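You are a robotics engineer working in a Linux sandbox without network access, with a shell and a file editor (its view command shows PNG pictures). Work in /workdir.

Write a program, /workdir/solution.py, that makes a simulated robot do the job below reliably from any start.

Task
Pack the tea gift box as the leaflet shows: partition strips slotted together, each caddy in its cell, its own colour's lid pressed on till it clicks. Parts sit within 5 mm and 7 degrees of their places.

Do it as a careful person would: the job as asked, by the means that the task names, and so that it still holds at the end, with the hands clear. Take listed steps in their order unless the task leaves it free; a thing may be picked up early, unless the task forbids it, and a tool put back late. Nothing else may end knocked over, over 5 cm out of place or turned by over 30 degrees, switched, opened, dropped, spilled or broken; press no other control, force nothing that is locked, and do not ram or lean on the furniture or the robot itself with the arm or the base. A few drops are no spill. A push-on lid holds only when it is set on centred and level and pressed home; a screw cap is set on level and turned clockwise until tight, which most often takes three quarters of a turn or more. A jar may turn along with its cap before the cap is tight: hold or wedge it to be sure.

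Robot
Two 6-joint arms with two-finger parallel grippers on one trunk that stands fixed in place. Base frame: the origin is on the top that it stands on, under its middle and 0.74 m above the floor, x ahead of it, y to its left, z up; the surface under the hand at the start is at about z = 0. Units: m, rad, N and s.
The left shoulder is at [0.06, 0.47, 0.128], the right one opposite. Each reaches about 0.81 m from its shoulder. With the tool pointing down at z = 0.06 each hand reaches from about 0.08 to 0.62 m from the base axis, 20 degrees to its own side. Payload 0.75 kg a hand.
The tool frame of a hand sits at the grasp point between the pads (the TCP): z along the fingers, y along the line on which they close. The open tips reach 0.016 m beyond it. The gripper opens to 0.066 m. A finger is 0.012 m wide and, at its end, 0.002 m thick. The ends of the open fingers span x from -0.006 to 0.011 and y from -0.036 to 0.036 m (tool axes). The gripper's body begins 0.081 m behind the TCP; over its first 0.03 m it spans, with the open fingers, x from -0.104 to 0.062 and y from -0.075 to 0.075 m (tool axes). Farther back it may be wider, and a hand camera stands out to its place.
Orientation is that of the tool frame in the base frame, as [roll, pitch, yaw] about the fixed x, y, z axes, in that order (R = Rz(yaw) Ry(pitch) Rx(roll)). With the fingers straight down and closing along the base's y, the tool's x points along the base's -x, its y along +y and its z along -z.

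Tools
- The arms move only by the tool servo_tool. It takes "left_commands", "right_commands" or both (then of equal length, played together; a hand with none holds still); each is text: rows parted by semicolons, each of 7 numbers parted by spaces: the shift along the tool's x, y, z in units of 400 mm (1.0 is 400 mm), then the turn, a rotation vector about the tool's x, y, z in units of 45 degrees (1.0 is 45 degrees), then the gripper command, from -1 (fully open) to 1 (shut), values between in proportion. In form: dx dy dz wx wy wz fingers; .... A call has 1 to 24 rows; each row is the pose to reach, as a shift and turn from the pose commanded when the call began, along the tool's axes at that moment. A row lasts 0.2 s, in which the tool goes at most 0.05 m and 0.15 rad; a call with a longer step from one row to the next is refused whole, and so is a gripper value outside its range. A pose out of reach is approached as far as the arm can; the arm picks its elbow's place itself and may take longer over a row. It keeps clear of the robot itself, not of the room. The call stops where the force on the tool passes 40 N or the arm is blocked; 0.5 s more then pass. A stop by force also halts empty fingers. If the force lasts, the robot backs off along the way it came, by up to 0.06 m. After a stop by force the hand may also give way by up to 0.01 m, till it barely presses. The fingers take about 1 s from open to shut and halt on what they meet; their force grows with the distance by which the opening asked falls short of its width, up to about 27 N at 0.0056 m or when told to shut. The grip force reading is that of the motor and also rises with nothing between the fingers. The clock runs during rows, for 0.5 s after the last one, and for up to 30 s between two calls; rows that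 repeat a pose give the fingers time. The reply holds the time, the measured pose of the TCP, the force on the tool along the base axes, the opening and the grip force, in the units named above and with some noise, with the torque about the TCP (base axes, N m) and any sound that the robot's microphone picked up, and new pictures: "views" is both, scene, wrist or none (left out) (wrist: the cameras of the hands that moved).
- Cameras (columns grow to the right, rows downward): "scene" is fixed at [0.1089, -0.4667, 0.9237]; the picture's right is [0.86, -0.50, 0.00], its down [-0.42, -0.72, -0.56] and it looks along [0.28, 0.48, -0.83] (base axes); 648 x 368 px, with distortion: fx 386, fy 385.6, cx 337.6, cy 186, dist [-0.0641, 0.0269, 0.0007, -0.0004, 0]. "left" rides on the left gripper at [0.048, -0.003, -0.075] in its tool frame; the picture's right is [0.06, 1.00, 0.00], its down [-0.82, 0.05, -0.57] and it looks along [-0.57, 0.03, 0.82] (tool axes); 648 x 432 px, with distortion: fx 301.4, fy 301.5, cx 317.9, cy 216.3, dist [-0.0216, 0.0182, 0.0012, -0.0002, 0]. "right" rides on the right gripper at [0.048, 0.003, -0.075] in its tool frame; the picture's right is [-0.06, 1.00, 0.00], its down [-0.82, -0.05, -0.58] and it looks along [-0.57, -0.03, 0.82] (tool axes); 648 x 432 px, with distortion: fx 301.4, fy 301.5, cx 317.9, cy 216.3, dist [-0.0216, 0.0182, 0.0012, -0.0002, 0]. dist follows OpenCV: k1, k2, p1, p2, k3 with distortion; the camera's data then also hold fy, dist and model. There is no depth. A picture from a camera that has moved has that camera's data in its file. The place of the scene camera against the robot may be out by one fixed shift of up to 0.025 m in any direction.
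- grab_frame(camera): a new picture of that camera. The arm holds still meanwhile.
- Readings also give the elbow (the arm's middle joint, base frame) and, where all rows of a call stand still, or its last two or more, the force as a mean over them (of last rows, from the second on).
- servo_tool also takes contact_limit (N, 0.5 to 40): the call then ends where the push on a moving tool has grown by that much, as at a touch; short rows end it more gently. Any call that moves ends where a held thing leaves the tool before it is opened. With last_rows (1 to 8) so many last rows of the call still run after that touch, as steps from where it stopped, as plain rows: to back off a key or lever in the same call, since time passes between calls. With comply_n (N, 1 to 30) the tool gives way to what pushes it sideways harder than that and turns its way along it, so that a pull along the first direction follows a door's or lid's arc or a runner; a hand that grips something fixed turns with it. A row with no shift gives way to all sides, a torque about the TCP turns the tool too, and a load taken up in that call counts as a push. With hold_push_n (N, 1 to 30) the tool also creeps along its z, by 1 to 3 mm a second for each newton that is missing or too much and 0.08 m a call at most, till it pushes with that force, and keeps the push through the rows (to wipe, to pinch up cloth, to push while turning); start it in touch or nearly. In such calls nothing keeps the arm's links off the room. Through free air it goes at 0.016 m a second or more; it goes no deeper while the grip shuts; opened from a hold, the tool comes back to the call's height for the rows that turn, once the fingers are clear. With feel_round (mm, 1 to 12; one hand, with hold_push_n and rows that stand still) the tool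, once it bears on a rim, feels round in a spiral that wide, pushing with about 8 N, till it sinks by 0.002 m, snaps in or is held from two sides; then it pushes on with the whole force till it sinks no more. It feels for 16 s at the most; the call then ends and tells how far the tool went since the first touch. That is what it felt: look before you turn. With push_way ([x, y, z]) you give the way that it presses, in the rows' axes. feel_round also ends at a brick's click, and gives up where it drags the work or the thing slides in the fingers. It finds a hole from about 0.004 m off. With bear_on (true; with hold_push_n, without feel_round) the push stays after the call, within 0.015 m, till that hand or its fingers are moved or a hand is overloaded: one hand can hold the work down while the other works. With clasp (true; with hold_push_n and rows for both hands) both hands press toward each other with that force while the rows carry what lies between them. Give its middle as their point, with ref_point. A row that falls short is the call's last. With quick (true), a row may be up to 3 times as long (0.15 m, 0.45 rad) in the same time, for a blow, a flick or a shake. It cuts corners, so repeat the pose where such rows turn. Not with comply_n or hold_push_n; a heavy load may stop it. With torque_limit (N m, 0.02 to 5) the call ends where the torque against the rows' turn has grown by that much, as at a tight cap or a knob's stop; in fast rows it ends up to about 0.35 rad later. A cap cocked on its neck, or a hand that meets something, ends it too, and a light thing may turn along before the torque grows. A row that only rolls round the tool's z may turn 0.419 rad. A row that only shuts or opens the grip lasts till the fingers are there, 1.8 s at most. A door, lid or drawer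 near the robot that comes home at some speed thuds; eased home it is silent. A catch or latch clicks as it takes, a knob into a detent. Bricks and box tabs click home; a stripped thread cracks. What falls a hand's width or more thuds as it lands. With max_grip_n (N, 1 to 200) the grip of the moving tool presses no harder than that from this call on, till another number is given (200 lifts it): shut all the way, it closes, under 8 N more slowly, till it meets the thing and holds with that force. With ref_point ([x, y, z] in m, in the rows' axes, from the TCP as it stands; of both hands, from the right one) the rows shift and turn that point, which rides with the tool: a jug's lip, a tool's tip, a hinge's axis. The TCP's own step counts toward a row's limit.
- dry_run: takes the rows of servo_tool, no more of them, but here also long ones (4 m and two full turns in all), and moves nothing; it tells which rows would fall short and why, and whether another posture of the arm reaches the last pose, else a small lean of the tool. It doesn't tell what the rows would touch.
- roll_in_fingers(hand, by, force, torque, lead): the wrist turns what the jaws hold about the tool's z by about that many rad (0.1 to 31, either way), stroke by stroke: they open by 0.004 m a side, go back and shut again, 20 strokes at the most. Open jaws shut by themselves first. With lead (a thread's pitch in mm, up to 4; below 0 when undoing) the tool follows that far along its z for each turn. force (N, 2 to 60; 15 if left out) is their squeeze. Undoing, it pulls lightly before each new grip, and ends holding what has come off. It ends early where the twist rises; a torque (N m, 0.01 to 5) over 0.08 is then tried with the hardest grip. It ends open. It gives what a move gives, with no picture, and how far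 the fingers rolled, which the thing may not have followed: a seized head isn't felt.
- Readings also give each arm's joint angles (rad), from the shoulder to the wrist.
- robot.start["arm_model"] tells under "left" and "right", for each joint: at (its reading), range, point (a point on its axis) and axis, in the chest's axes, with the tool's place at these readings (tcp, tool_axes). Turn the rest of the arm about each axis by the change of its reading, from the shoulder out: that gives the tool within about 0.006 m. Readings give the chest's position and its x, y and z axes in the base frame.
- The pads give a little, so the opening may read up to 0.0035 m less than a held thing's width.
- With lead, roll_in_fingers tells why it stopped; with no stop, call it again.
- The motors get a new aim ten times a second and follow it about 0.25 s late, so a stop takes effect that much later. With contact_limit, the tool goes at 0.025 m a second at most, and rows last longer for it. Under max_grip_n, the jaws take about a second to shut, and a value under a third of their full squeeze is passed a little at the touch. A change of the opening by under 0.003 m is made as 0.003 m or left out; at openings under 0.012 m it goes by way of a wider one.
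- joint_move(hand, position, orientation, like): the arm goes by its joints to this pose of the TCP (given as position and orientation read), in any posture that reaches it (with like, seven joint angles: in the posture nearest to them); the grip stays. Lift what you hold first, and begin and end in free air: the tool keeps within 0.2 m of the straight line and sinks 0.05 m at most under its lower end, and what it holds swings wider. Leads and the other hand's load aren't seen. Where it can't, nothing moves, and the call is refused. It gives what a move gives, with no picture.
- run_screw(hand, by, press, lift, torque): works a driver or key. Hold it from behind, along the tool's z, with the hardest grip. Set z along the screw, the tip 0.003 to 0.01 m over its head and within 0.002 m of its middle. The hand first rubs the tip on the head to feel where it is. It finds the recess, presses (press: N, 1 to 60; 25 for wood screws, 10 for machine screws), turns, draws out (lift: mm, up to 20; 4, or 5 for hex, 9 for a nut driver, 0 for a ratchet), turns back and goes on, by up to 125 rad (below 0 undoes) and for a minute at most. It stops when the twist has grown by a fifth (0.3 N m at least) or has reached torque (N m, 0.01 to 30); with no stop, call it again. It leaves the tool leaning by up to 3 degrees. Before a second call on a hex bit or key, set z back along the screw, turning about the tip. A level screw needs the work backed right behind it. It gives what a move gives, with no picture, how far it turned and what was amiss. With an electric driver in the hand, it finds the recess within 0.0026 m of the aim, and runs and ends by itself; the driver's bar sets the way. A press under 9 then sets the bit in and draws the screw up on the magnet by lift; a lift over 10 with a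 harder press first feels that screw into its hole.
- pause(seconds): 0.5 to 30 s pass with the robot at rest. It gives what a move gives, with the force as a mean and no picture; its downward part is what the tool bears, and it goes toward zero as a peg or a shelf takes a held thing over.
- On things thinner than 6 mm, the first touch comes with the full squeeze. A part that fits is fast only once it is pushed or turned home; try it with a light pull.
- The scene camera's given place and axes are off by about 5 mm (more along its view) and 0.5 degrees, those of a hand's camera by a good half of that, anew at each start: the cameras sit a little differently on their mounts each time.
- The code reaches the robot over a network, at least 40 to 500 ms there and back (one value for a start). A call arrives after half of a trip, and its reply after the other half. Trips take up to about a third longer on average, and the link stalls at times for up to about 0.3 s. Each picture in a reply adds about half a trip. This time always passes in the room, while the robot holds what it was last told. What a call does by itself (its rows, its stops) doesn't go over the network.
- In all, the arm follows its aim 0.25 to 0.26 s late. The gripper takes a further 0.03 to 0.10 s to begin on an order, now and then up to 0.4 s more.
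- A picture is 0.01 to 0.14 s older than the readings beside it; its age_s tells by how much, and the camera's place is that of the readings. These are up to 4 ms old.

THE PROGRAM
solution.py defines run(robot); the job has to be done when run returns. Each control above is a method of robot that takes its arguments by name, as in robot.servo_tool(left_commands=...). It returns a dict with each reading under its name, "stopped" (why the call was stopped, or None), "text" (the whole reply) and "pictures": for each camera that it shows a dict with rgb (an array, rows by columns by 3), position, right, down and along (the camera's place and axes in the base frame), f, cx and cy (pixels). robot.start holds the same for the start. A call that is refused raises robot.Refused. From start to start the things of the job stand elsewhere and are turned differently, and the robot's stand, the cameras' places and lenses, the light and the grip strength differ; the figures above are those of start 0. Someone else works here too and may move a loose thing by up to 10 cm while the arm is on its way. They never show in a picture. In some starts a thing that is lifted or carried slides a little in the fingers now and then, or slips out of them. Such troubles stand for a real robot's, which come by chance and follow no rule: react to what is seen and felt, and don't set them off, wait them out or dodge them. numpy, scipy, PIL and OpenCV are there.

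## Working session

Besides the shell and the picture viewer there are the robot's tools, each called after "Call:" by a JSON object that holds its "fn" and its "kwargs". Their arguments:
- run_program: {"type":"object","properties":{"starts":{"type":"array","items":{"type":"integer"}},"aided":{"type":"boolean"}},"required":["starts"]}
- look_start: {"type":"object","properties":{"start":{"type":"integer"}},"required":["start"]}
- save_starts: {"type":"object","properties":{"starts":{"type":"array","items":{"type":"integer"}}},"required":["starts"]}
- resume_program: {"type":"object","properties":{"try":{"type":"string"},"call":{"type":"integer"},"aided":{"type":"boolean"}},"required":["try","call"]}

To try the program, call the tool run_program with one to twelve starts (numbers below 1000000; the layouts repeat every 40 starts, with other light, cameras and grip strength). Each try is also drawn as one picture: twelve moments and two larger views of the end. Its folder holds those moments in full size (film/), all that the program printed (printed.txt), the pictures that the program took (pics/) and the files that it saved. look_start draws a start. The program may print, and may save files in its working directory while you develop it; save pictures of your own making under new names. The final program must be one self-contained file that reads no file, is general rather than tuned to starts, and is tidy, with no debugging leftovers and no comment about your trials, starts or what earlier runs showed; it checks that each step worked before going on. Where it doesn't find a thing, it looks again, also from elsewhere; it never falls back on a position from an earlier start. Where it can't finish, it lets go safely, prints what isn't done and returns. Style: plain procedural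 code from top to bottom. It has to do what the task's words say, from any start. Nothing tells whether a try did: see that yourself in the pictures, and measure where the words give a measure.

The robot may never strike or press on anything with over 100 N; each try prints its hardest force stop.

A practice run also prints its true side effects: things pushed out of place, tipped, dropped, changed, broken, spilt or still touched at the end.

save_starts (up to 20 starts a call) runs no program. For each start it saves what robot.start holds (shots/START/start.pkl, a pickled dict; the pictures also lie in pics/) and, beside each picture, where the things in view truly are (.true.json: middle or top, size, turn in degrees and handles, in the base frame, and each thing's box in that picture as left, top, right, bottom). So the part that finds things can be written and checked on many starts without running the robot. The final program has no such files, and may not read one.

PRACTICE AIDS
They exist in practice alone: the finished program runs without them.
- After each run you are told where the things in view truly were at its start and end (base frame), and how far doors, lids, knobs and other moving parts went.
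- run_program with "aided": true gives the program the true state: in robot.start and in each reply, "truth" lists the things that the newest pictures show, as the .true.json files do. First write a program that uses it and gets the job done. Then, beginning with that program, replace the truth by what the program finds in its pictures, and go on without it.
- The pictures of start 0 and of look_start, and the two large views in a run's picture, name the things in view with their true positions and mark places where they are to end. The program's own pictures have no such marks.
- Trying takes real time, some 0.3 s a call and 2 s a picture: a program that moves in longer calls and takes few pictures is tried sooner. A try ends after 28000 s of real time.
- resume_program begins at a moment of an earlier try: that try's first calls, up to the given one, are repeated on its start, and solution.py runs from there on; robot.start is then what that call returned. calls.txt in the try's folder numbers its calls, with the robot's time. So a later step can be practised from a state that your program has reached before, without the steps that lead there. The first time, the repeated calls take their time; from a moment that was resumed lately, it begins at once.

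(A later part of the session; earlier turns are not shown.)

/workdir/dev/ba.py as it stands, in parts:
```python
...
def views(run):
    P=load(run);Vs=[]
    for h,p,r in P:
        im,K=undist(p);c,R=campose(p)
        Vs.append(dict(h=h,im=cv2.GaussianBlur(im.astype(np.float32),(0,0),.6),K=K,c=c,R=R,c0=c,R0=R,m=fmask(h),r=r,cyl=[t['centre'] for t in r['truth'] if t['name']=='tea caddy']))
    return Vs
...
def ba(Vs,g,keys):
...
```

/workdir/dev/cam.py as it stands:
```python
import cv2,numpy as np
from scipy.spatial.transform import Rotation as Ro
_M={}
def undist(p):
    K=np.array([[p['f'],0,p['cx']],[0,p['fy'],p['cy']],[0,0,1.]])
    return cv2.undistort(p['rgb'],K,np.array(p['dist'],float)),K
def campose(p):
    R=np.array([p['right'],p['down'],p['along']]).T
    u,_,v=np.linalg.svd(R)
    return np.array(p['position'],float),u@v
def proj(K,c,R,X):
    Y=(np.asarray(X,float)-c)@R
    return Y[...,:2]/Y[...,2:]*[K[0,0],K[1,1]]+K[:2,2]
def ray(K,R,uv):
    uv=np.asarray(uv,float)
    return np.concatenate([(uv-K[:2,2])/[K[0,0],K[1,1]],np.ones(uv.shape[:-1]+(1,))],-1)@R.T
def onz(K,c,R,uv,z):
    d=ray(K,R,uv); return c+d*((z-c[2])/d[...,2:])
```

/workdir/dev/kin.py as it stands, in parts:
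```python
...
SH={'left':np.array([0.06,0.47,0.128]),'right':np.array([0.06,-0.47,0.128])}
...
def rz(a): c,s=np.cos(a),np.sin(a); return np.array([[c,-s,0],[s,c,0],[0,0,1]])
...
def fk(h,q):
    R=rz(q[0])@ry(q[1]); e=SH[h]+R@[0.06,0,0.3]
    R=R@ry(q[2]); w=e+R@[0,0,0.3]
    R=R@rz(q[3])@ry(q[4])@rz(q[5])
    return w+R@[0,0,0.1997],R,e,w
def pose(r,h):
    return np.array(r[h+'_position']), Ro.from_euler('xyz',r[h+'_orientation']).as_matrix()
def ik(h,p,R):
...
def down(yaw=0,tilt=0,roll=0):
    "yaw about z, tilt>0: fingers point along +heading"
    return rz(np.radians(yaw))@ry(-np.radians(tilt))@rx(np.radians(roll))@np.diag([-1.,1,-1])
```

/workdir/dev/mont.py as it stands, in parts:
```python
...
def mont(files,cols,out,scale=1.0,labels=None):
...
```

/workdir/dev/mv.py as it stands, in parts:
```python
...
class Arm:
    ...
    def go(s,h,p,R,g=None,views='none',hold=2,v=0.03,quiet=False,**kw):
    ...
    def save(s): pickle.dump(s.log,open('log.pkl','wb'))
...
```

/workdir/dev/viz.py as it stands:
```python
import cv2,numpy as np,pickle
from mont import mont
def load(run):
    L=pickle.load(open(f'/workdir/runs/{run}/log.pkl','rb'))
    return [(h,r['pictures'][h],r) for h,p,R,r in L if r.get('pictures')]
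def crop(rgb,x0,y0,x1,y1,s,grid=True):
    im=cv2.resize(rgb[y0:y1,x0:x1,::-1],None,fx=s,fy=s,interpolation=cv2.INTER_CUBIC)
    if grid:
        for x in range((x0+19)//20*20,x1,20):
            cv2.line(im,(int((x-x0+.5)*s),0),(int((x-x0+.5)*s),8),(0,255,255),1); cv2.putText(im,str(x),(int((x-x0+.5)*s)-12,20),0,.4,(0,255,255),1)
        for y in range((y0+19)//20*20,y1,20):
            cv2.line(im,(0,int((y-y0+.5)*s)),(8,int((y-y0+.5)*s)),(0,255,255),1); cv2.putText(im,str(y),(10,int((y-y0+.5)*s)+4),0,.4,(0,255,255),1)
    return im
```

```bash
cd /workdir/dev; python3 -c "
from kin import *
import pickle
np.set_printoptions(linewidth=200,suppress=True,precision=2)
for h in SH:
  T=[];Lg=[]
  for run in ['005_start10','006_start10']:
    for hh,p,R,r in pickle.load(open(f'../runs/{run}/log.pkl','rb')):
        if hh!=h: continue
        qc=ik(h,p,R); q=ik(h,*pose(r,h)); pf,Rf,_,_=fk(h,q)
        J=np.array([np.r_[fk(h,q+d)[0]-pf,Ro.from_matrix(fk(h,q+d)[1]@Rf.T).as_rotvec()]/1e-5 for d in np.eye(6)*1e-5]).T
        T.append(J.T@np.r_[r[h+'_contact_force'],r[h+'_torque']]);Lg.append(qc-q)
  T=np.array(T);Lg=np.array(Lg)
  for j in range(6):
    a=np.polyfit(Lg[:,j],T[:,j],1);print(h,j,a,'res',np.std(T[:,j]-np.polyval(a,Lg[:,j])).round(3),'sd',T[:,j].std().round(3))
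"
python3 -c "
from ba import *
g,Ws=pickle.load(open('/workdir/tmp/ba.pkl','rb'));Vs=views('005_start10')
sift=cv2.SIFT_create();F=[sift.detectAndCompute(cv2.cvtColor(V['im'].astype(np.uint8),cv2.COLOR_RGB2GRAY),1-V['m']) for V in Vs]
X=[]
for a,b in [(0,1),(1,2),(20,21),(21,22),(0,20),(1,21),(5,6),(6,7),(26,27),(11,12),(31,32),(10,11)]:
    for m,n in cv2.BFMatcher().knnMatch(F[a][1],F[b][1],k=2):
        if m.distance<.7*n.distance:
            u,v=F[a][0][m.queryIdx].pt,F[b][0][m.trainIdx].pt
            d1,d2=ray(Vs[a]['K'],Ws[a]['R'],u),ray(Vs[b]['K'],Ws[b]['R'],v)
            t,res=np.linalg.lstsq(np.c_[d1,-d2],Ws[b]['c']-Ws[a]['c'],rcond=None)[:2]
            x=Ws[a]['c']+d1*t[0]
            if res[0]<1e-6 and .53<x[0]<.8 and x[2]>.02 and abs(x[1])<.2: X.append(x)
X=np.array(X);s=least_squares(lambda v:X[:,0]-v[0]-v[1]*X[:,2]-v[2]*X[:,1],[.54,.5,0],loss='cauchy',f_scale=.003);print(len(X),s.x,X.min(0),X.max(0))
x0,k=s.x[:2];L=np.hypot(1,k)
u,v=np.meshgrid(np.arange(.22,-.22,-.0003),np.arange(.36,-.01,-.0003));P=np.stack([x0+k*v/L,u,v/L],-1)
acc=0;W=1e-20
for V,w in zip(Vs,Ws):
    p=proj(V['K'],w['c'],w['R'],P).astype(np.float32);z=(P-w['c'])@w['R'][:,2]
    im=cv2.remap(V['im'],p[...,0],p[...,1],cv2.INTER_CUBIC);m=cv2.erode(cv2.remap(1-V['m'],p[...,0],p[...,1],cv2.INTER_NEAREST),np.ones((15,15)))
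    wt=(m*(z>0)/np.linalg.norm(P-w['c'],axis=2)**12)[...,None];acc=acc+im*wt;W=W+wt
cv2.imwrite('/workdir/tmp/a.png',np.clip(acc/W,0,255).astype(np.uint8)[:,:,::-1])
"
```

```text
left 0 [-23.87  -0.05] res 0.331 sd 0.345
left 1 [37.78  0.35] res 1.004 sd 1.076
left 2 [-157.54   -0.34] res 2.84 sd 3.201
left 3 [ 6.37 -0.01] res 0.129 sd 0.132
left 4 [-7.12 -0.31] res 2.351 sd 2.352
left 5 [ 0.48 -0.  ] res 0.033 sd 0.033
right 0 [-41.29  -0.  ] res 0.274 sd 0.301
right 1 [-71.86   0.04] res 1.188 sd 1.456
right 2 [-134.01   -0.04] res 2.081 sd 2.301
right 3 [-13.57   0.  ] res 0.149 sd 0.157
right 4 [44.33 -0.19] res 1.619 sd 1.637
right 5 [-2.2   0.01] res 0.035 sd 0.036
605 [ 0.53758736  0.57212985 -0.00357133] [ 0.54162801 -0.18313657  0.02048593] [0.64065145 0.19764041 0.17191813]
```

View /workdir/tmp/a.png

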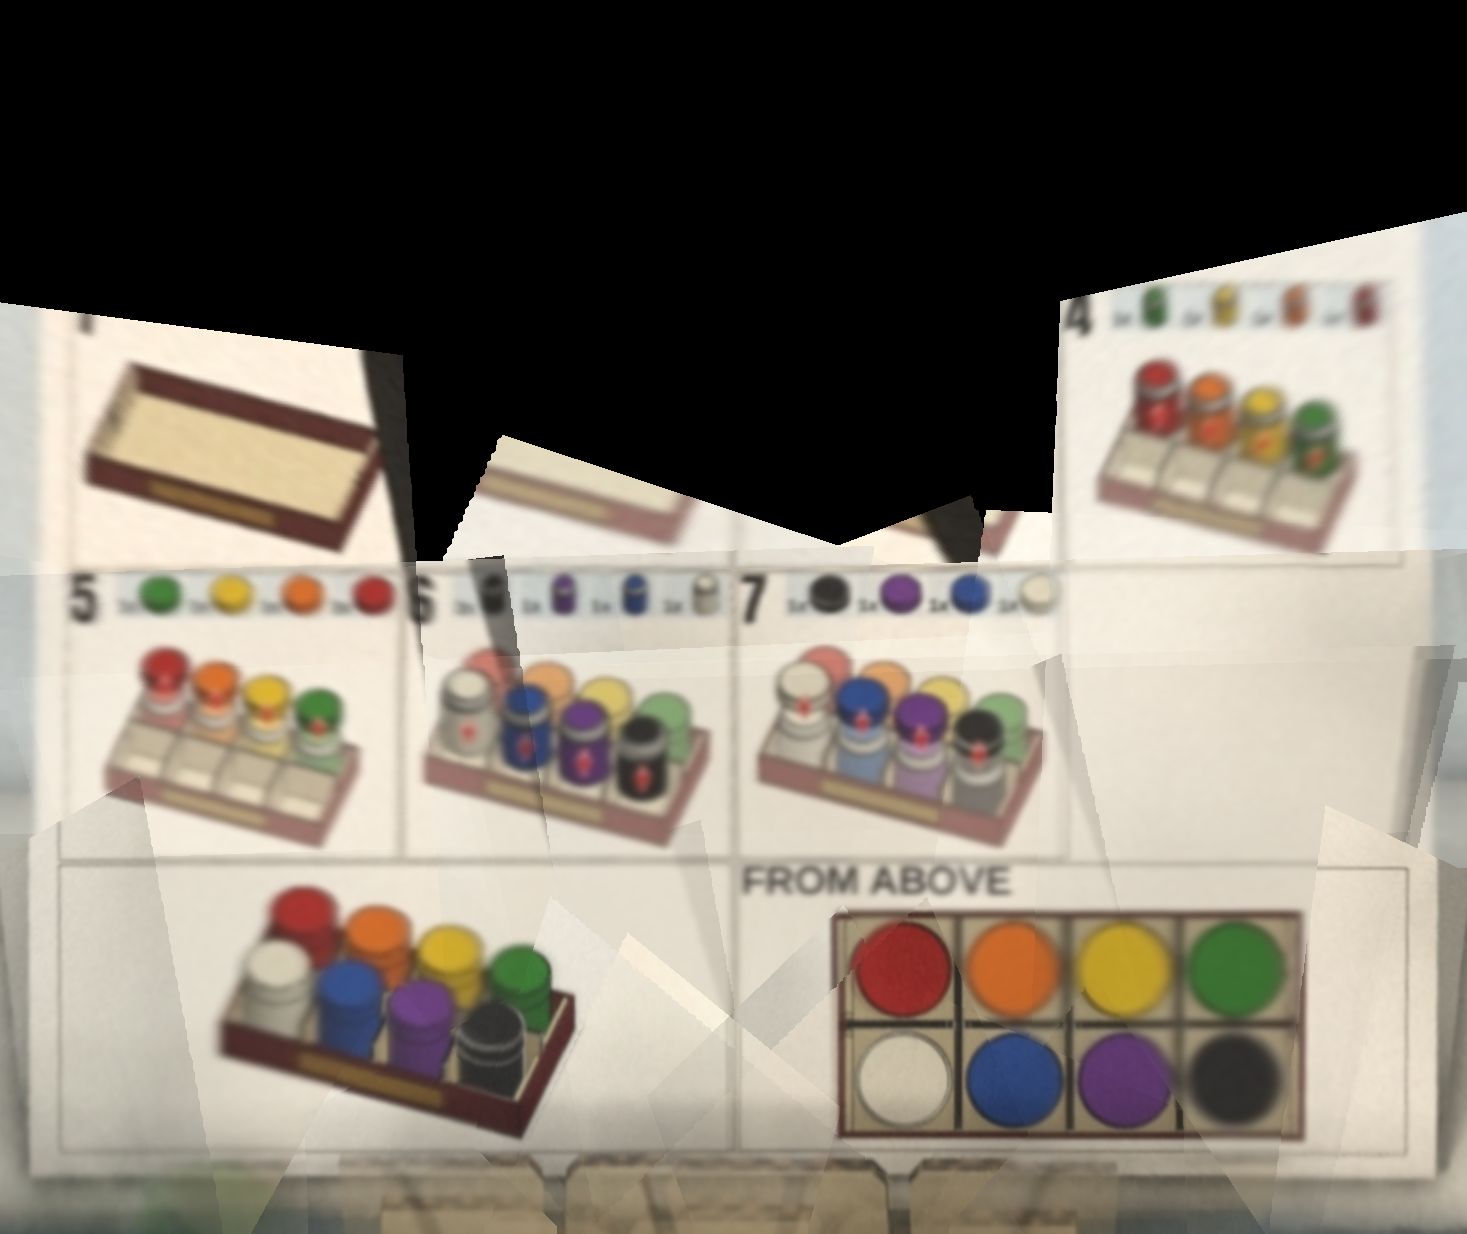

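```bash
cd /workdir/dev; python3 -c "
from kin import *
import pickle
from scipy.optimize import least_squares
np.set_printoptions(linewidth=200,suppress=True,precision=2)
A=[];F=[]
for run in ['005_start10','006_start10']:
    for h,p,R,r in pickle.load(open(f'../runs/{run}/log.pkl','rb')):
        qc=ik(h,p,R); q=ik(h,*pose(r,h)); pf,Rf,_,_=fk(h,q)
        J=np.array([np.r_[fk(h,q+d)[0]-pf,Ro.from_matrix(fk(h,q+d)[1]@Rf.T).as_rotvec()]/1e-5 for d in np.eye(6)*1e-5]).T
        Ji=np.linalg.inv(J.T);A.append(np.c_[Ji*(qc-q),Ji]);F.append(np.r_[r[h+'_contact_force'],r[h+'_torque']])
A=np.array(A);F=np.array(F)
for sl in [slice(0,3),slice(3,6)]:
    x=np.linalg.lstsq(A[:,sl].reshape(-1,12),F[:,sl].ravel(),rcond=None)[0];print(x,(A[:,sl]@x-F[:,sl]).std(0),F[:,sl].std(0))
"
python3 -c "
from ba import *
import json
out=[]
for s in range(40):
    d=pickle.load(open(f'/workdir/shots/{s}/start.pkl','rb'))
    T=[t for c in ['scene','left','right'] for t in json.load(open(f'/workdir/shots/{s}/pics/000_{c}.true.json'))['things'] if 'long' in t['name']][0]['centre']
    row=[]
    for cam in ['right','scene']:
        im,K=undist(d['pictures'][cam]);c,R=campose(d['pictures'][cam]);L=np.hypot(1,.572)
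        u,v=np.meshgrid(np.arange(.0,-.21,-.0012),np.arange(.13,-.0,-.0012));P=np.stack([T[0]-.497+.5376+.572*v/L,u+T[1],v/L],-1)
        p=proj(K,c,R,P).astype(np.float32);row.append(cv2.remap(im,p[...,0],p[...,1],cv2.INTER_LINEAR)[:,:,::-1])
    out.append(np.hstack(row))
mont(out,5,'/workdir/tmp/a.png',1,list(range(40)))
"
```

```text
[ -20.3  -177.32  -58.59 -143.03   76.01    9.33   -1.82   -0.53    0.03   -0.07   -0.21    1.76] [3.89 4.54 2.77] [6.54 8.02 3.74]
[ 26.53  -4.84  12.05 -11.02 -26.65  -0.86  -0.1   -0.06   0.38  -0.04   0.32   0.01] [0.16 0.16 0.03] [0.22 0.23 0.04]
```

View /workdir/tmp/a.png

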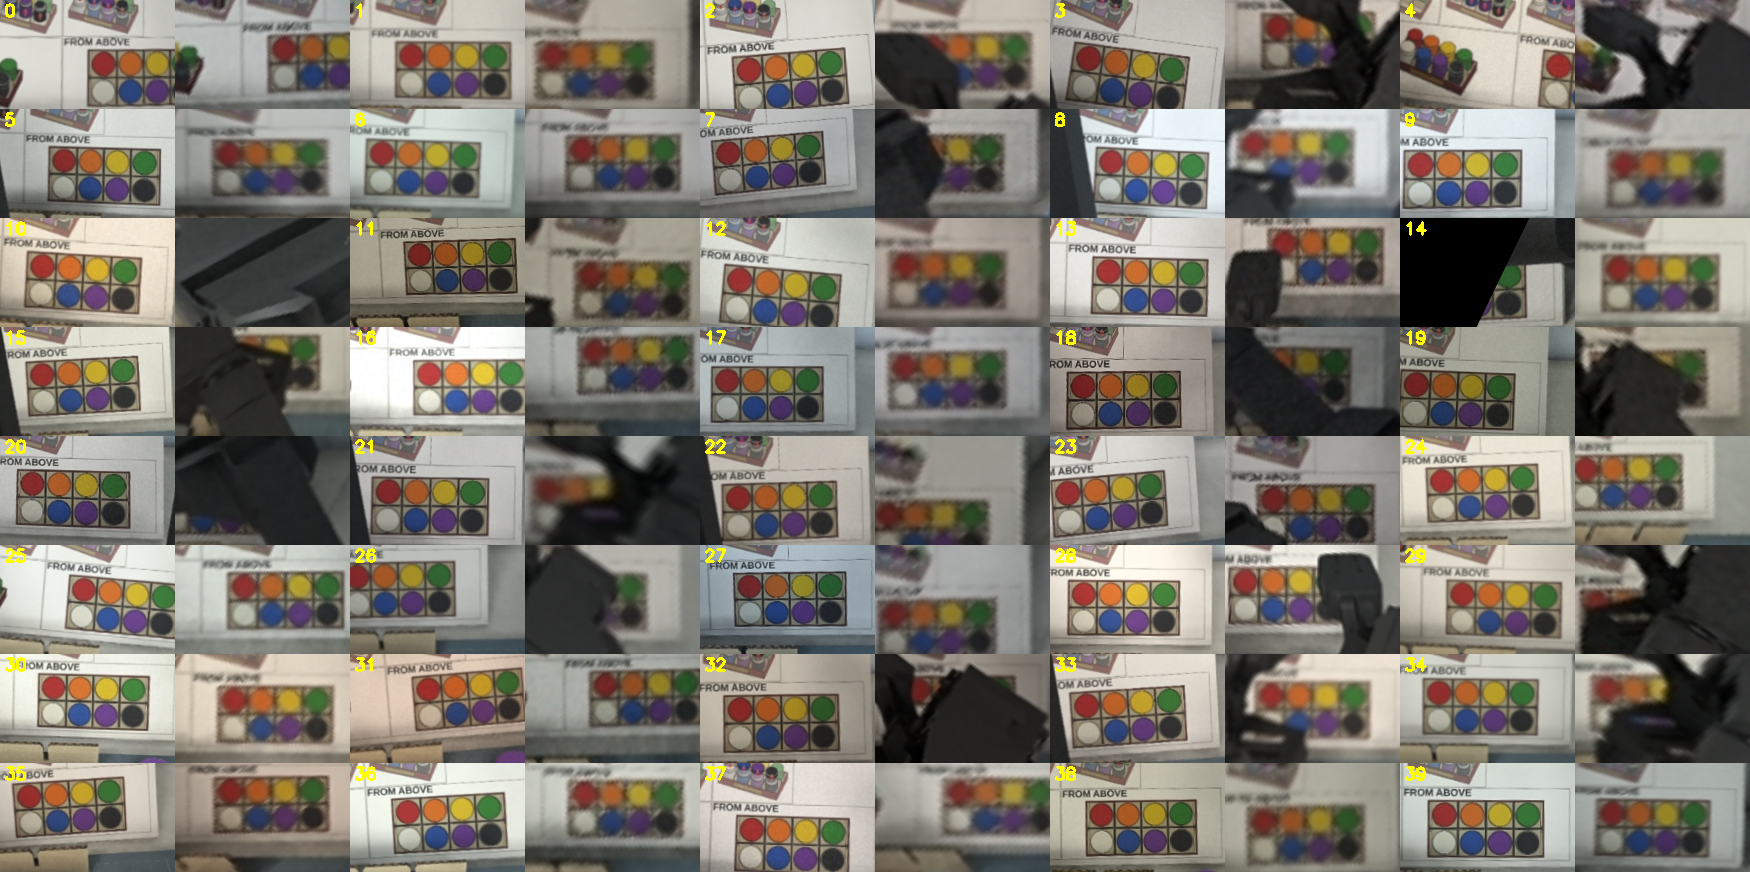

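```bash
cd /workdir; cat > solution.py <<'E'
import sys; sys.path.insert(0,'/workdir/dev')
from mv import *
np.set_printoptions(linewidth=200,suppress=True,formatter={'float':'{:6.1f}'.format})
def run(robot):
    A=Arm(robot)
    h='right'
    A.go('left',[0.28,0.42,0.25],down(0))
    def send(qs):
        p0,R0=A.cmd[h];rows=[]
        for q in qs:
            p,R,_,_=fk(h,q)
            rows.append(' '.join('%.6f'%x for x in [*(R0.T@(p-p0)/0.4),*(Ro.from_matrix(R0.T@R).as_rotvec()/(np.pi/4)),-1]))
        r=robot.servo_tool(right_commands=';'.join(rows));A.cmd[h]=(p,R);return r
    rng=np.random.default_rng(0)
    band=np.array([3,15,9,5,6,4])*1e-3
    for mode in ['plain2','plain6','plain12','dither','dither2','dither3']:
        E=[];Q=[]
        for k in range(8):
            p0=np.array([0.38,-0.08,0.14])+rng.uniform(-.02,.02,3)*[1,1,0];R0=down(45+rng.uniform(-5,5),10)
            A.go(h,p0+[0,0,.04]+rng.uniform(-.01,.01,3),R0,hold=0,quiet=True)
            qa=ik(h,*A.cmd[h]);q0=ik(h,p0,R0)
            n=int(mode[5:]) if mode[0]=='p' else 3
            qs=[qa+(q0-qa)*(i+1)/n for i in range(n)]
            if mode=='dither': qs+=[q0+band*a for a in [2,-1.8,1.6,-1.4,1.2,-1,.8,-.6,.4,-.2,0]]
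            if mode=='dither2': qs+=[q0+band*a for a in [3,-2.5,2,-1.5,1,-.5,0]]
            if mode=='dither3': qs+=[q0+band*a for a in [1.5,1.5,-1.3,-1.3,1.1,1.1,-.9,-.9,.7,.7,-.5,-.5,.3,.3,0]]
            r=send(qs+[q0]);pm,Rm=pose(r,h);E.append(rz(q0[0]).T@(pm-p0)*1000);Q.append((q0-ik(h,pm,Rm))*1000)
        print(mode,np.mean(E,0),np.std(E,0),np.mean(Q,0),np.std(Q,0))
    # contact on the mat
    A.go(h,[0.32,-0.27,0.15],down(30),g=1,views='wrist',hold=6)
    for z in [0.06,0.04,0.03,0.02,0.01,0.0,-.01,-.02,-.03,-.04]:
        r=A.go(h,[0.32,-0.27,z],down(30),hold=2);print('    ',(ik(h,*A.cmd[h])-ik(h,*pose(r,h)))*1000)
    A.go(h,[0.32,-0.27,0.06],down(30))
    r=A.go(h,[0.32,-0.27,0.0],down(30),contact_limit=8);print(r['text'][:1500])
    r=A.go(h,A.cmd[h][0]+[0,0,.05],A.cmd[h][1])
    r=robot.joint_move(hand=h,position=[0.32,-0.27,0.12],orientation=list(Ro.from_matrix(down(30)).as_euler('xyz')));print(r['text'])
    print(robot.dry_run(right_commands='0.01 0 0 0 0 0 -1'))
    A.save()
E
```

```text
(no output)
```

Call:
{"fn": "run_program", "kwargs": {"starts": [10], "aided": true}}

```text
start 10: the program crashed; ended at 135 s after 67 calls; force stops 0; side effects: none; picture: runs/007_start10/film.png
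truly, at the start (base frame, m): long partition strip middle [0.497, 0.0, 0.031], turned -90.0 degrees; short partition strip middle [0.234, 0.0, 0.031], turned -90.0 degrees; short partition strip middle [0.272, 0.0, 0.031], turned -90.0 degrees; short partition strip middle [0.31, 0.0, 0.031], turned -90.0 degrees; tea caddy middle [0.372, 0.246, 0.043], turned -102.0 degrees; tea caddy middle [0.292, 0.17, 0.043], turned -90.0 degrees; tea caddy middle [0.461, 0.311, 0.043], turned 10.0 degrees; tea caddy middle [0.478, 0.166, 0.043], turned -146.0 degrees; tea caddy middle [0.359, 0.313, 0.043], turned -77.0 degrees; tea caddy middle [0.372, 0.17, 0.043], turned -78.0 degrees; tea caddy middle [0.282, 0.357, 0.043], turned 5.0 degrees; tea caddy middle [0.192, 0.294, 0.035], turned 53.0 degrees; red caddy lid middle [0.338, -0.189, 0.016], turned 74.0 degrees; orange caddy lid middle [0.203, -0.306, 0.013], turned 89.0 degrees; yellow caddy lid middle [0.302, -0.392, 0.013], turned 62.0 degrees; green caddy lid middle [0.438, -0.265, 0.016], turned -71.0 degrees
truly, at the end (base frame, m): long partition strip middle [0.497, 0.0, 0.031], turned -90.0 degrees; short partition strip middle [0.234, 0.0, 0.031], turned -90.0 degrees; short partition strip middle [0.272, 0.0, 0.031], turned -90.0 degrees; short partition strip middle [0.31, 0.0, 0.031], turned -90.0 degrees; tea caddy middle [0.372, 0.246, 0.043], turned -102.0 degrees; tea caddy middle [0.292, 0.17, 0.043], turned -90.0 degrees; tea caddy middle [0.461, 0.311, 0.043], turned 10.0 degrees; tea caddy middle [0.478, 0.166, 0.043], turned -146.0 degrees; tea caddy middle [0.359, 0.313, 0.043], turned -77.0 degrees; tea caddy middle [0.372, 0.17, 0.043], turned -78.0 degrees; tea caddy middle [0.282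, 0.357, 0.043], turned 5.0 degrees; tea caddy middle [0.192, 0.294, 0.035], turned 53.0 degrees; red caddy lid middle [0.338, -0.189, 0.016], turned 74.0 degrees; orange caddy lid middle [0.203, -0.306, 0.013], turned 89.0 degrees; yellow caddy lid middle [0.302, -0.392, 0.013], turned 62.0 degrees; green caddy lid middle [0.438, -0.265, 0.016], turned -71.0 degrees
left t 3.0 [   0.3    0.4    0.2] err [   2.1   -0.5   -1.5] deg [  -0.4   -0.0    0.2] F [7.2, -1.7, 4.1] w 0.0661  
plain2 [   0.3    0.7    1.1] [   0.5    0.6    5.1] [  -1.8   -1.3    5.9    1.2   -5.6   -1.4] [   0.8   11.5    5.7    2.2    5.1    2.0]
plain6 [   0.5   -0.2   -2.5] [   0.5    1.4    6.2] [   0.5   -8.2    5.6   -0.6   -4.6    0.8] [   2.7   13.3    4.4    3.7    3.6    4.8]
plain12 [   0.3    0.0    1.4] [   0.5    1.1    5.1] [   1.0   -0.2    4.9   -2.8   -4.2    1.9] [   2.8    9.2    3.4    2.5    3.3    4.6]
dither [  -0.2    0.2   -4.0] [   0.8    0.8    1.1] [  -0.2   -8.3    1.0   -0.5   -2.4    1.1] [   1.6    1.4    2.1    1.6    2.3    3.1]
Traceback (most recent call last):
  File "solution.py", line 27, in run
    r=send(qs+[q0]);pm,Rm=pose(r,h);E.append(rz(q0[0]).T@(pm-p0)*1000);Q.append((q0-ik(h,pm,Rm))*1000)
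  File "solution.py", line 13, in send
    r=robot.servo_tool(right_commands=';'.join(rows));A.cmd[h]=(p,R);return r
Refused: row 5 steps farther than a row can; nothing moved
```

```bash
cd /workdir; grep -v "^left_\|^chest" runs/007_start10/printed.txt | cut -c1-250
```

```text
left t 3.0 [   0.3    0.4    0.2] err [   2.1   -0.5   -1.5] deg [  -0.4   -0.0    0.2] F [7.2, -1.7, 4.1] w 0.0661  
plain2 [   0.3    0.7    1.1] [   0.5    0.6    5.1] [  -1.8   -1.3    5.9    1.2   -5.6   -1.4] [   0.8   11.5    5.7    2.2    5.1    2.0]
plain6 [   0.5   -0.2   -2.5] [   0.5    1.4    6.2] [   0.5   -8.2    5.6   -0.6   -4.6    0.8] [   2.7   13.3    4.4    3.7    3.6    4.8]
plain12 [   0.3    0.0    1.4] [   0.5    1.1    5.1] [   1.0   -0.2    4.9   -2.8   -4.2    1.9] [   2.8    9.2    3.4    2.5    3.3    4.6]
dither [  -0.2    0.2   -4.0] [   0.8    0.8    1.1] [  -0.2   -8.3    1.0   -0.5   -2.4    1.1] [   1.6    1.4    2.1    1.6    2.3    3.1]
Traceback (most recent call last):
  File "solution.py", line 27, in run
    r=send(qs+[q0]);pm,Rm=pose(r,h);E.append(rz(q0[0]).T@(pm-p0)*1000);Q.append((q0-ik(h,pm,Rm))*1000)
  File "solution.py", line 13, in send
    r=robot.servo_tool(right_commands=';'.join(rows));A.cmd[h]=(p,R);return r
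Refused: row 5 steps farther than a row can; nothing moved
```

```bash
cd /workdir; sed -i "s/for mode in \['plain2','plain6','plain12','dither','dither2','dither3'\]/for mode in ['dither3']/" solution.py; grep -n "for mode" solution.py
```

```text
16:    for mode in ['dither3']:
```

Call:
{"fn": "run_program", "kwargs": {"starts": [10], "aided": true}}

```text
start 10: the program ran to its end; ended at 77 s after 33 calls; force stops 5, the hardest at 52 N; side effects: none; picture: runs/008_start10/film.png
truly, at the start (base frame, m): long partition strip middle [0.497, 0.0, 0.031], turned -90.0 degrees; short partition strip middle [0.234, 0.0, 0.031], turned -90.0 degrees; short partition strip middle [0.272, 0.0, 0.031], turned -90.0 degrees; short partition strip middle [0.31, 0.0, 0.031], turned -90.0 degrees; tea caddy middle [0.372, 0.246, 0.043], turned -102.0 degrees; tea caddy middle [0.292, 0.17, 0.043], turned -90.0 degrees; tea caddy middle [0.461, 0.311, 0.043], turned 10.0 degrees; tea caddy middle [0.478, 0.166, 0.043], turned -146.0 degrees; tea caddy middle [0.359, 0.313, 0.043], turned -77.0 degrees; tea caddy middle [0.372, 0.17, 0.043], turned -78.0 degrees; tea caddy middle [0.282, 0.357, 0.043], turned 5.0 degrees; tea caddy middle [0.192, 0.294, 0.035], turned 53.0 degrees; red caddy lid middle [0.338, -0.189, 0.016], turned 74.0 degrees; orange caddy lid middle [0.203, -0.306, 0.013], turned 89.0 degrees; yellow caddy lid middle [0.302, -0.392, 0.013], turned 62.0 degrees; green caddy lid middle [0.438, -0.265, 0.016], turned -71.0 degrees
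truly, at the end (base frame, m): long partition strip middle [0.497, 0.0, 0.031], turned -90.0 degrees; short partition strip middle [0.234, 0.0, 0.031], turned -90.0 degrees; short partition strip middle [0.272, 0.0, 0.031], turned -90.0 degrees; short partition strip middle [0.31, 0.0, 0.031], turned -90.0 degrees; tea caddy middle [0.372, 0.246, 0.043], turned -102.0 degrees; tea caddy middle [0.292, 0.17, 0.043], turned -90.0 degrees; tea caddy middle [0.461, 0.311, 0.043], turned 10.0 degrees; tea caddy middle [0.478, 0.166, 0.043], turned -146.0 degrees; tea caddy middle [0.359, 0.313, 0.043], turned -77.0 degrees; tea caddy middle [0.372, 0.17, 0.043], turned -78.0 degrees; tea caddy middle [0.282, 0.357, 0.043], turned 5.0 degrees; tea caddy middle [0.192, 0.294, 0.035], turned 53.0 degrees; red caddy lid middle [0.338, -0.189, 0.016], turned 74.0 degrees; orange caddy lid middle [0.203, -0.306, 0.013], turned 89.0 degrees; yellow caddy lid middle [0.302, -0.392, 0.013], turned 62.0 degrees; white caddy lid middle [0.25, -0.152, 0.016], turned -16.0 degrees
, [0.0, 1.0, 0.0], [0.0, 0.0, 1.0]]
stops so far: 5, the hardest at 52 N
{'stopped': None, 'text': 'every row is in reach', 'every row is in reach': '', 'truth': [{'name': 'long partition strip', 'centre': [0.497, 0.0, 0.031], 'size': [0.218, 0.004, 0.046], 'yaw': -90.0, 'tilt': 0, 'foot_top_z': [0.008, 0.054]}, {'name': 'short partition strip', 'centre': [0.234, 0.0, 0.031], 'size': [0.103, 0.004, 0.046], 'yaw': -90.0, 'tilt': 0, 'foot_top_z': [0.008, 0.054]}, {'name': 'short partition strip', 'centre': [0.272, 0.0, 0.031], 'size': [0.103, 0.004, 0.046], 'yaw': -90.0, 'tilt': 0, 'foot_top_z': [0.008, 0.054]}, {'name': 'short partition strip', 'centre': [0.31, 0.0, 0.031], 'size': [0.103, 0.004, 0.046], 'yaw':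 -90.0, 'tilt': 0, 'foot_top_z': [0.008, 0.054]}, {'name': 'tea caddy', 'centre': [0.372, 0.246, 0.043], 'size': [0.046, 0.046, 0.07], 'yaw': -102.0, 'tilt': 0, 'foot_top_z': [0.008, 0.078]}, {'name': 'tea caddy', 'centre': [0.292, 0.17, 0.043], 'size': [0.046, 0.046, 0.07], 'yaw': -90.0, 'tilt': 0, 'foot_top_z': [0.008, 0.078]}, {'name': 'tea caddy', 'centre': [0.461, 0.311, 0.043], 'size': [0.046, 0.046, 0.07], 'yaw': 10.0, 'tilt': 0, 'foot_top_z': [0.008, 0.078]}, {'name': 'tea caddy', 'centre': [0.478, 0.166, 0.043], 'size': [0.046, 0.046, 0.07], 'yaw': -146.0, 'tilt': 0, 'foot_top_z': [0.008, 0.078]}, {'name': 'tea caddy', 'centre': [0.359, 0.313, 0.043], 'size': [0.046, 0.046, 0.07], 'yaw': -77.0, 'tilt': 0, 'foot_top_z': [0.008, 0.078]}, {'name': 'tea caddy', 'centre': [0.372, 0.17, 0.043], 'size': [0.046, 0.046, 0.07], 'yaw': -78.0, 'tilt': 0, 'foot_top_z': [0.008, 0.078]}, {'name': 'tea caddy', 'centre': [0.282, 0.357, 0.043], 'size': [0.046, 0.046, 0.07], 'yaw': 5.0, 'tilt': 0, 'foot_top_z': [0.008, 0.078]}, {'name': 'tea caddy', 'centre': [0.192, 0.294, 0.035], 'size': [0.046, 0.046, 0.07], 'yaw': 53.0, 'tilt': 0, 'foot_top_z': [0.0, 0.07]}, {'name': 'red caddy lid', 'centre': [0.338, -0.189, 0.016], 'size': [0.047, 0.047, 0.016], 'yaw': 74.0, 'tilt': 0, 'foot_top_z': [0.008, 0.024]}, {'name': 'orange caddy lid', 'centre': [0.203, -0.306, 0.013], 'size': [0.047, 0.047, 0.016], 'yaw': 89.0, 'tilt': 13, 'foot_top_z': [0.0, 0.026]}, {'name': 'yellow caddy lid', 'centre': [0.302, -0.392, 0.013], 'size': [0.047, 0.047, 0.016], 'yaw': 62.0, 'tilt': 13, 'foot_top_z': [-0.002, 0.028]}, {'name': 'white caddy lid', 'centre': [0.25, -0.152, 0.016], 'size': [0.047, 0.047, 0.016], 'yaw': -16.0, 'tilt': 0, 'foot_top_z': [0.008, 0.024]}], 'pictures': {}}
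```

```bash
cd /workdir; d=$(ls -d runs/* | tail -1); grep -v "^left_\|^chest" $d/printed.txt | cut -c1-250 | head -48
```

```text
left t 3.0 [   0.3    0.4    0.2] err [   1.5    0.0   -2.1] deg [  -0.7    0.1   -0.0] F [7.0, -1.6, 4.8] w 0.0661  
dither3 [  -0.4    0.3   -3.3] [   0.4    0.5    1.1] [   0.1   -6.5    0.3   -1.9   -3.0    0.1] [   1.3    1.7    2.2    1.9    1.7    1.8]
right t 54.7 [   0.3   -0.3    0.1] err [   1.8    3.3   -2.7] deg [   0.2    0.4   -0.0] F [7.5, 7.7, -0.6] w 0.0  
right t 56.9 [   0.3   -0.3    0.1] err [   1.7    1.0    4.6] deg [   0.5   -0.3   -0.1] F [-0.1, 1.1, 5.5] w 0.0  
     [   3.4    8.5    7.2   -5.2   -6.0    4.2]
right t 58.5 [   0.3   -0.3    0.0] err [   1.8    1.2    4.1] deg [   0.6   -0.4   -0.2] F [0.3, 0.5, 5.9] w 0.0  
     [   2.9    9.0    4.8   -5.1   -2.1    3.0]
right t 59.9 [   0.3   -0.3    0.0] err [   2.0    1.3    4.2] deg [   0.6   -0.4   -0.2] F [1.1, -0.7, 5.4] w 0.0  
     [   3.0    9.0    5.3   -5.3   -2.6    3.4]
right t 61.4 [   0.3   -0.3    0.0] err [   1.9    1.3    4.6] deg [   0.6   -0.4   -0.2] F [-0.1, -0.1, 10.5] w 0.0  
     [   2.9   10.5    4.9   -5.4   -3.9    3.4]
right t 62.8 [   0.3   -0.3    0.0] err [   3.7    2.6   14.2] deg [   1.1   -1.0   -0.2] F [-4.9, -4.3, 32.7] w 0.0  
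     [   3.1   34.7   12.3   -5.6  -21.2    2.9]
right t 63.9 [   0.3   -0.3    0.0] err [   5.3    2.4   24.7] deg [   1.3   -1.2   -0.1] F [3.7, 1.9, 1.9] w 0.0 stopped in row 2 (right hand): the force on the tool passed its limit at 50 N (the readings are from after the stop); the commanded pose
     [   0.0    0.0    0.0    0.0    0.0    0.0]
right t 65.2 [   0.3   -0.3   -0.0] err [   6.3    3.2   34.9] deg [   1.5   -1.6    0.6] F [3.0, 2.2, 2.3] w 0.0 stopped in row 3 (right hand): the force on the tool passed its limit at 52 N (the readings are from after the stop); the commanded pose
     [   0.0    0.0    0.0    0.0    0.0    0.0]
right t 66.5 [   0.3   -0.3   -0.0] err [   7.5    4.1   44.8] deg [   1.9   -2.0    0.1] F [2.7, 2.4, 1.2] w 0.0 stopped in row 3 (right hand): the force on the tool passed its limit at 45 N (the readings are from after the stop); the commanded pose
     [   0.0    0.0    0.0    0.0    0.0    0.0]
right t 67.8 [   0.3   -0.3   -0.0] err [   8.5    4.9   54.9] deg [   2.2   -2.2    0.3] F [2.6, 2.5, 1.9] w 0.0 stopped in row 3 (right hand): the force on the tool passed its limit at 41 N (the readings are from after the stop); the commanded pose
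     [   0.0    0.0    0.0    0.0    0.0    0.0]
right t 69.1 [   0.3   -0.3   -0.0] err [   9.3    5.8   65.0] deg [   2.5   -2.5    0.4] F [3.4, 3.0, 1.0] w 0.0 stopped in row 3 (right hand): the force on the tool passed its limit at 40 N (the readings are from after the stop); the commanded pose
     [   0.0    0.0    0.0    0.0    0.0    0.0]
right t 70.7 [   0.3   -0.3    0.1] err [  -2.0   -2.9   -6.3] deg [  -0.6    0.9   -0.1] F [0.7, 0.5, -8.0] w 0.0  
right t 73.6 [   0.3   -0.3    0.0] err [   0.7    0.1   24.6] deg [   0.2   -0.3   -0.1] F [-0.6, 0.4, -3.2] w 0.0 stopped in row 3 (right hand): the force on the tool changed by as much as was asked; the commanded pose now lies on the row's line, a
time: 73.6
right_position: [0.3207, -0.2699, 0.0246]
right_orientation: [3.141, 0.007, -2.62]
right_contact_force: [-0.6, 0.4, -3.2]
right_torque: [0.14, -0.3, 0.03]
right_gripper_width: 0.0
right_gripper_force: 0.0
right_joint angles: [0.654, 0.129, 0.0, 2.142, 0.0, 0.864, 0.131]
right_elbow: [0.1378, -0.41, 0.418]
right joints allow a turn about the tool's z of: [2.793, -3.142]
stops so far: 5, the hardest at 52 N
stopped in row 3 (right hand): the force on the tool changed by as much as was asked; the commanded pose now lies on the row's line, as far along as the tool got
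right t 75.2 [   0.3   -0.3    0.1] err [  -2.6   -2.1   -6.6] deg [  -0.7    1.0    0.0] F [2.2, 1.0, -7.7] w 0.0  
time: 76.4
right_position: [0.3174, -0.2723, 0.1087]
right_orientation: [-3.138, -0.028, -2.622]
right_contact_force: [1.7, 0.9, -6.6]
right_torque: [0.13, -0.31, 0.01]
right_gripper_width: 0.0
right_gripper_force: 0.0
right_joint angles: [0.654, -0.014, 0.0, 1.997, 0.002, 1.187, 0.133]
right_elbow: [0.104, -0.4361, 0.4289]
stops so far: 5, the hardest at 52 N
```

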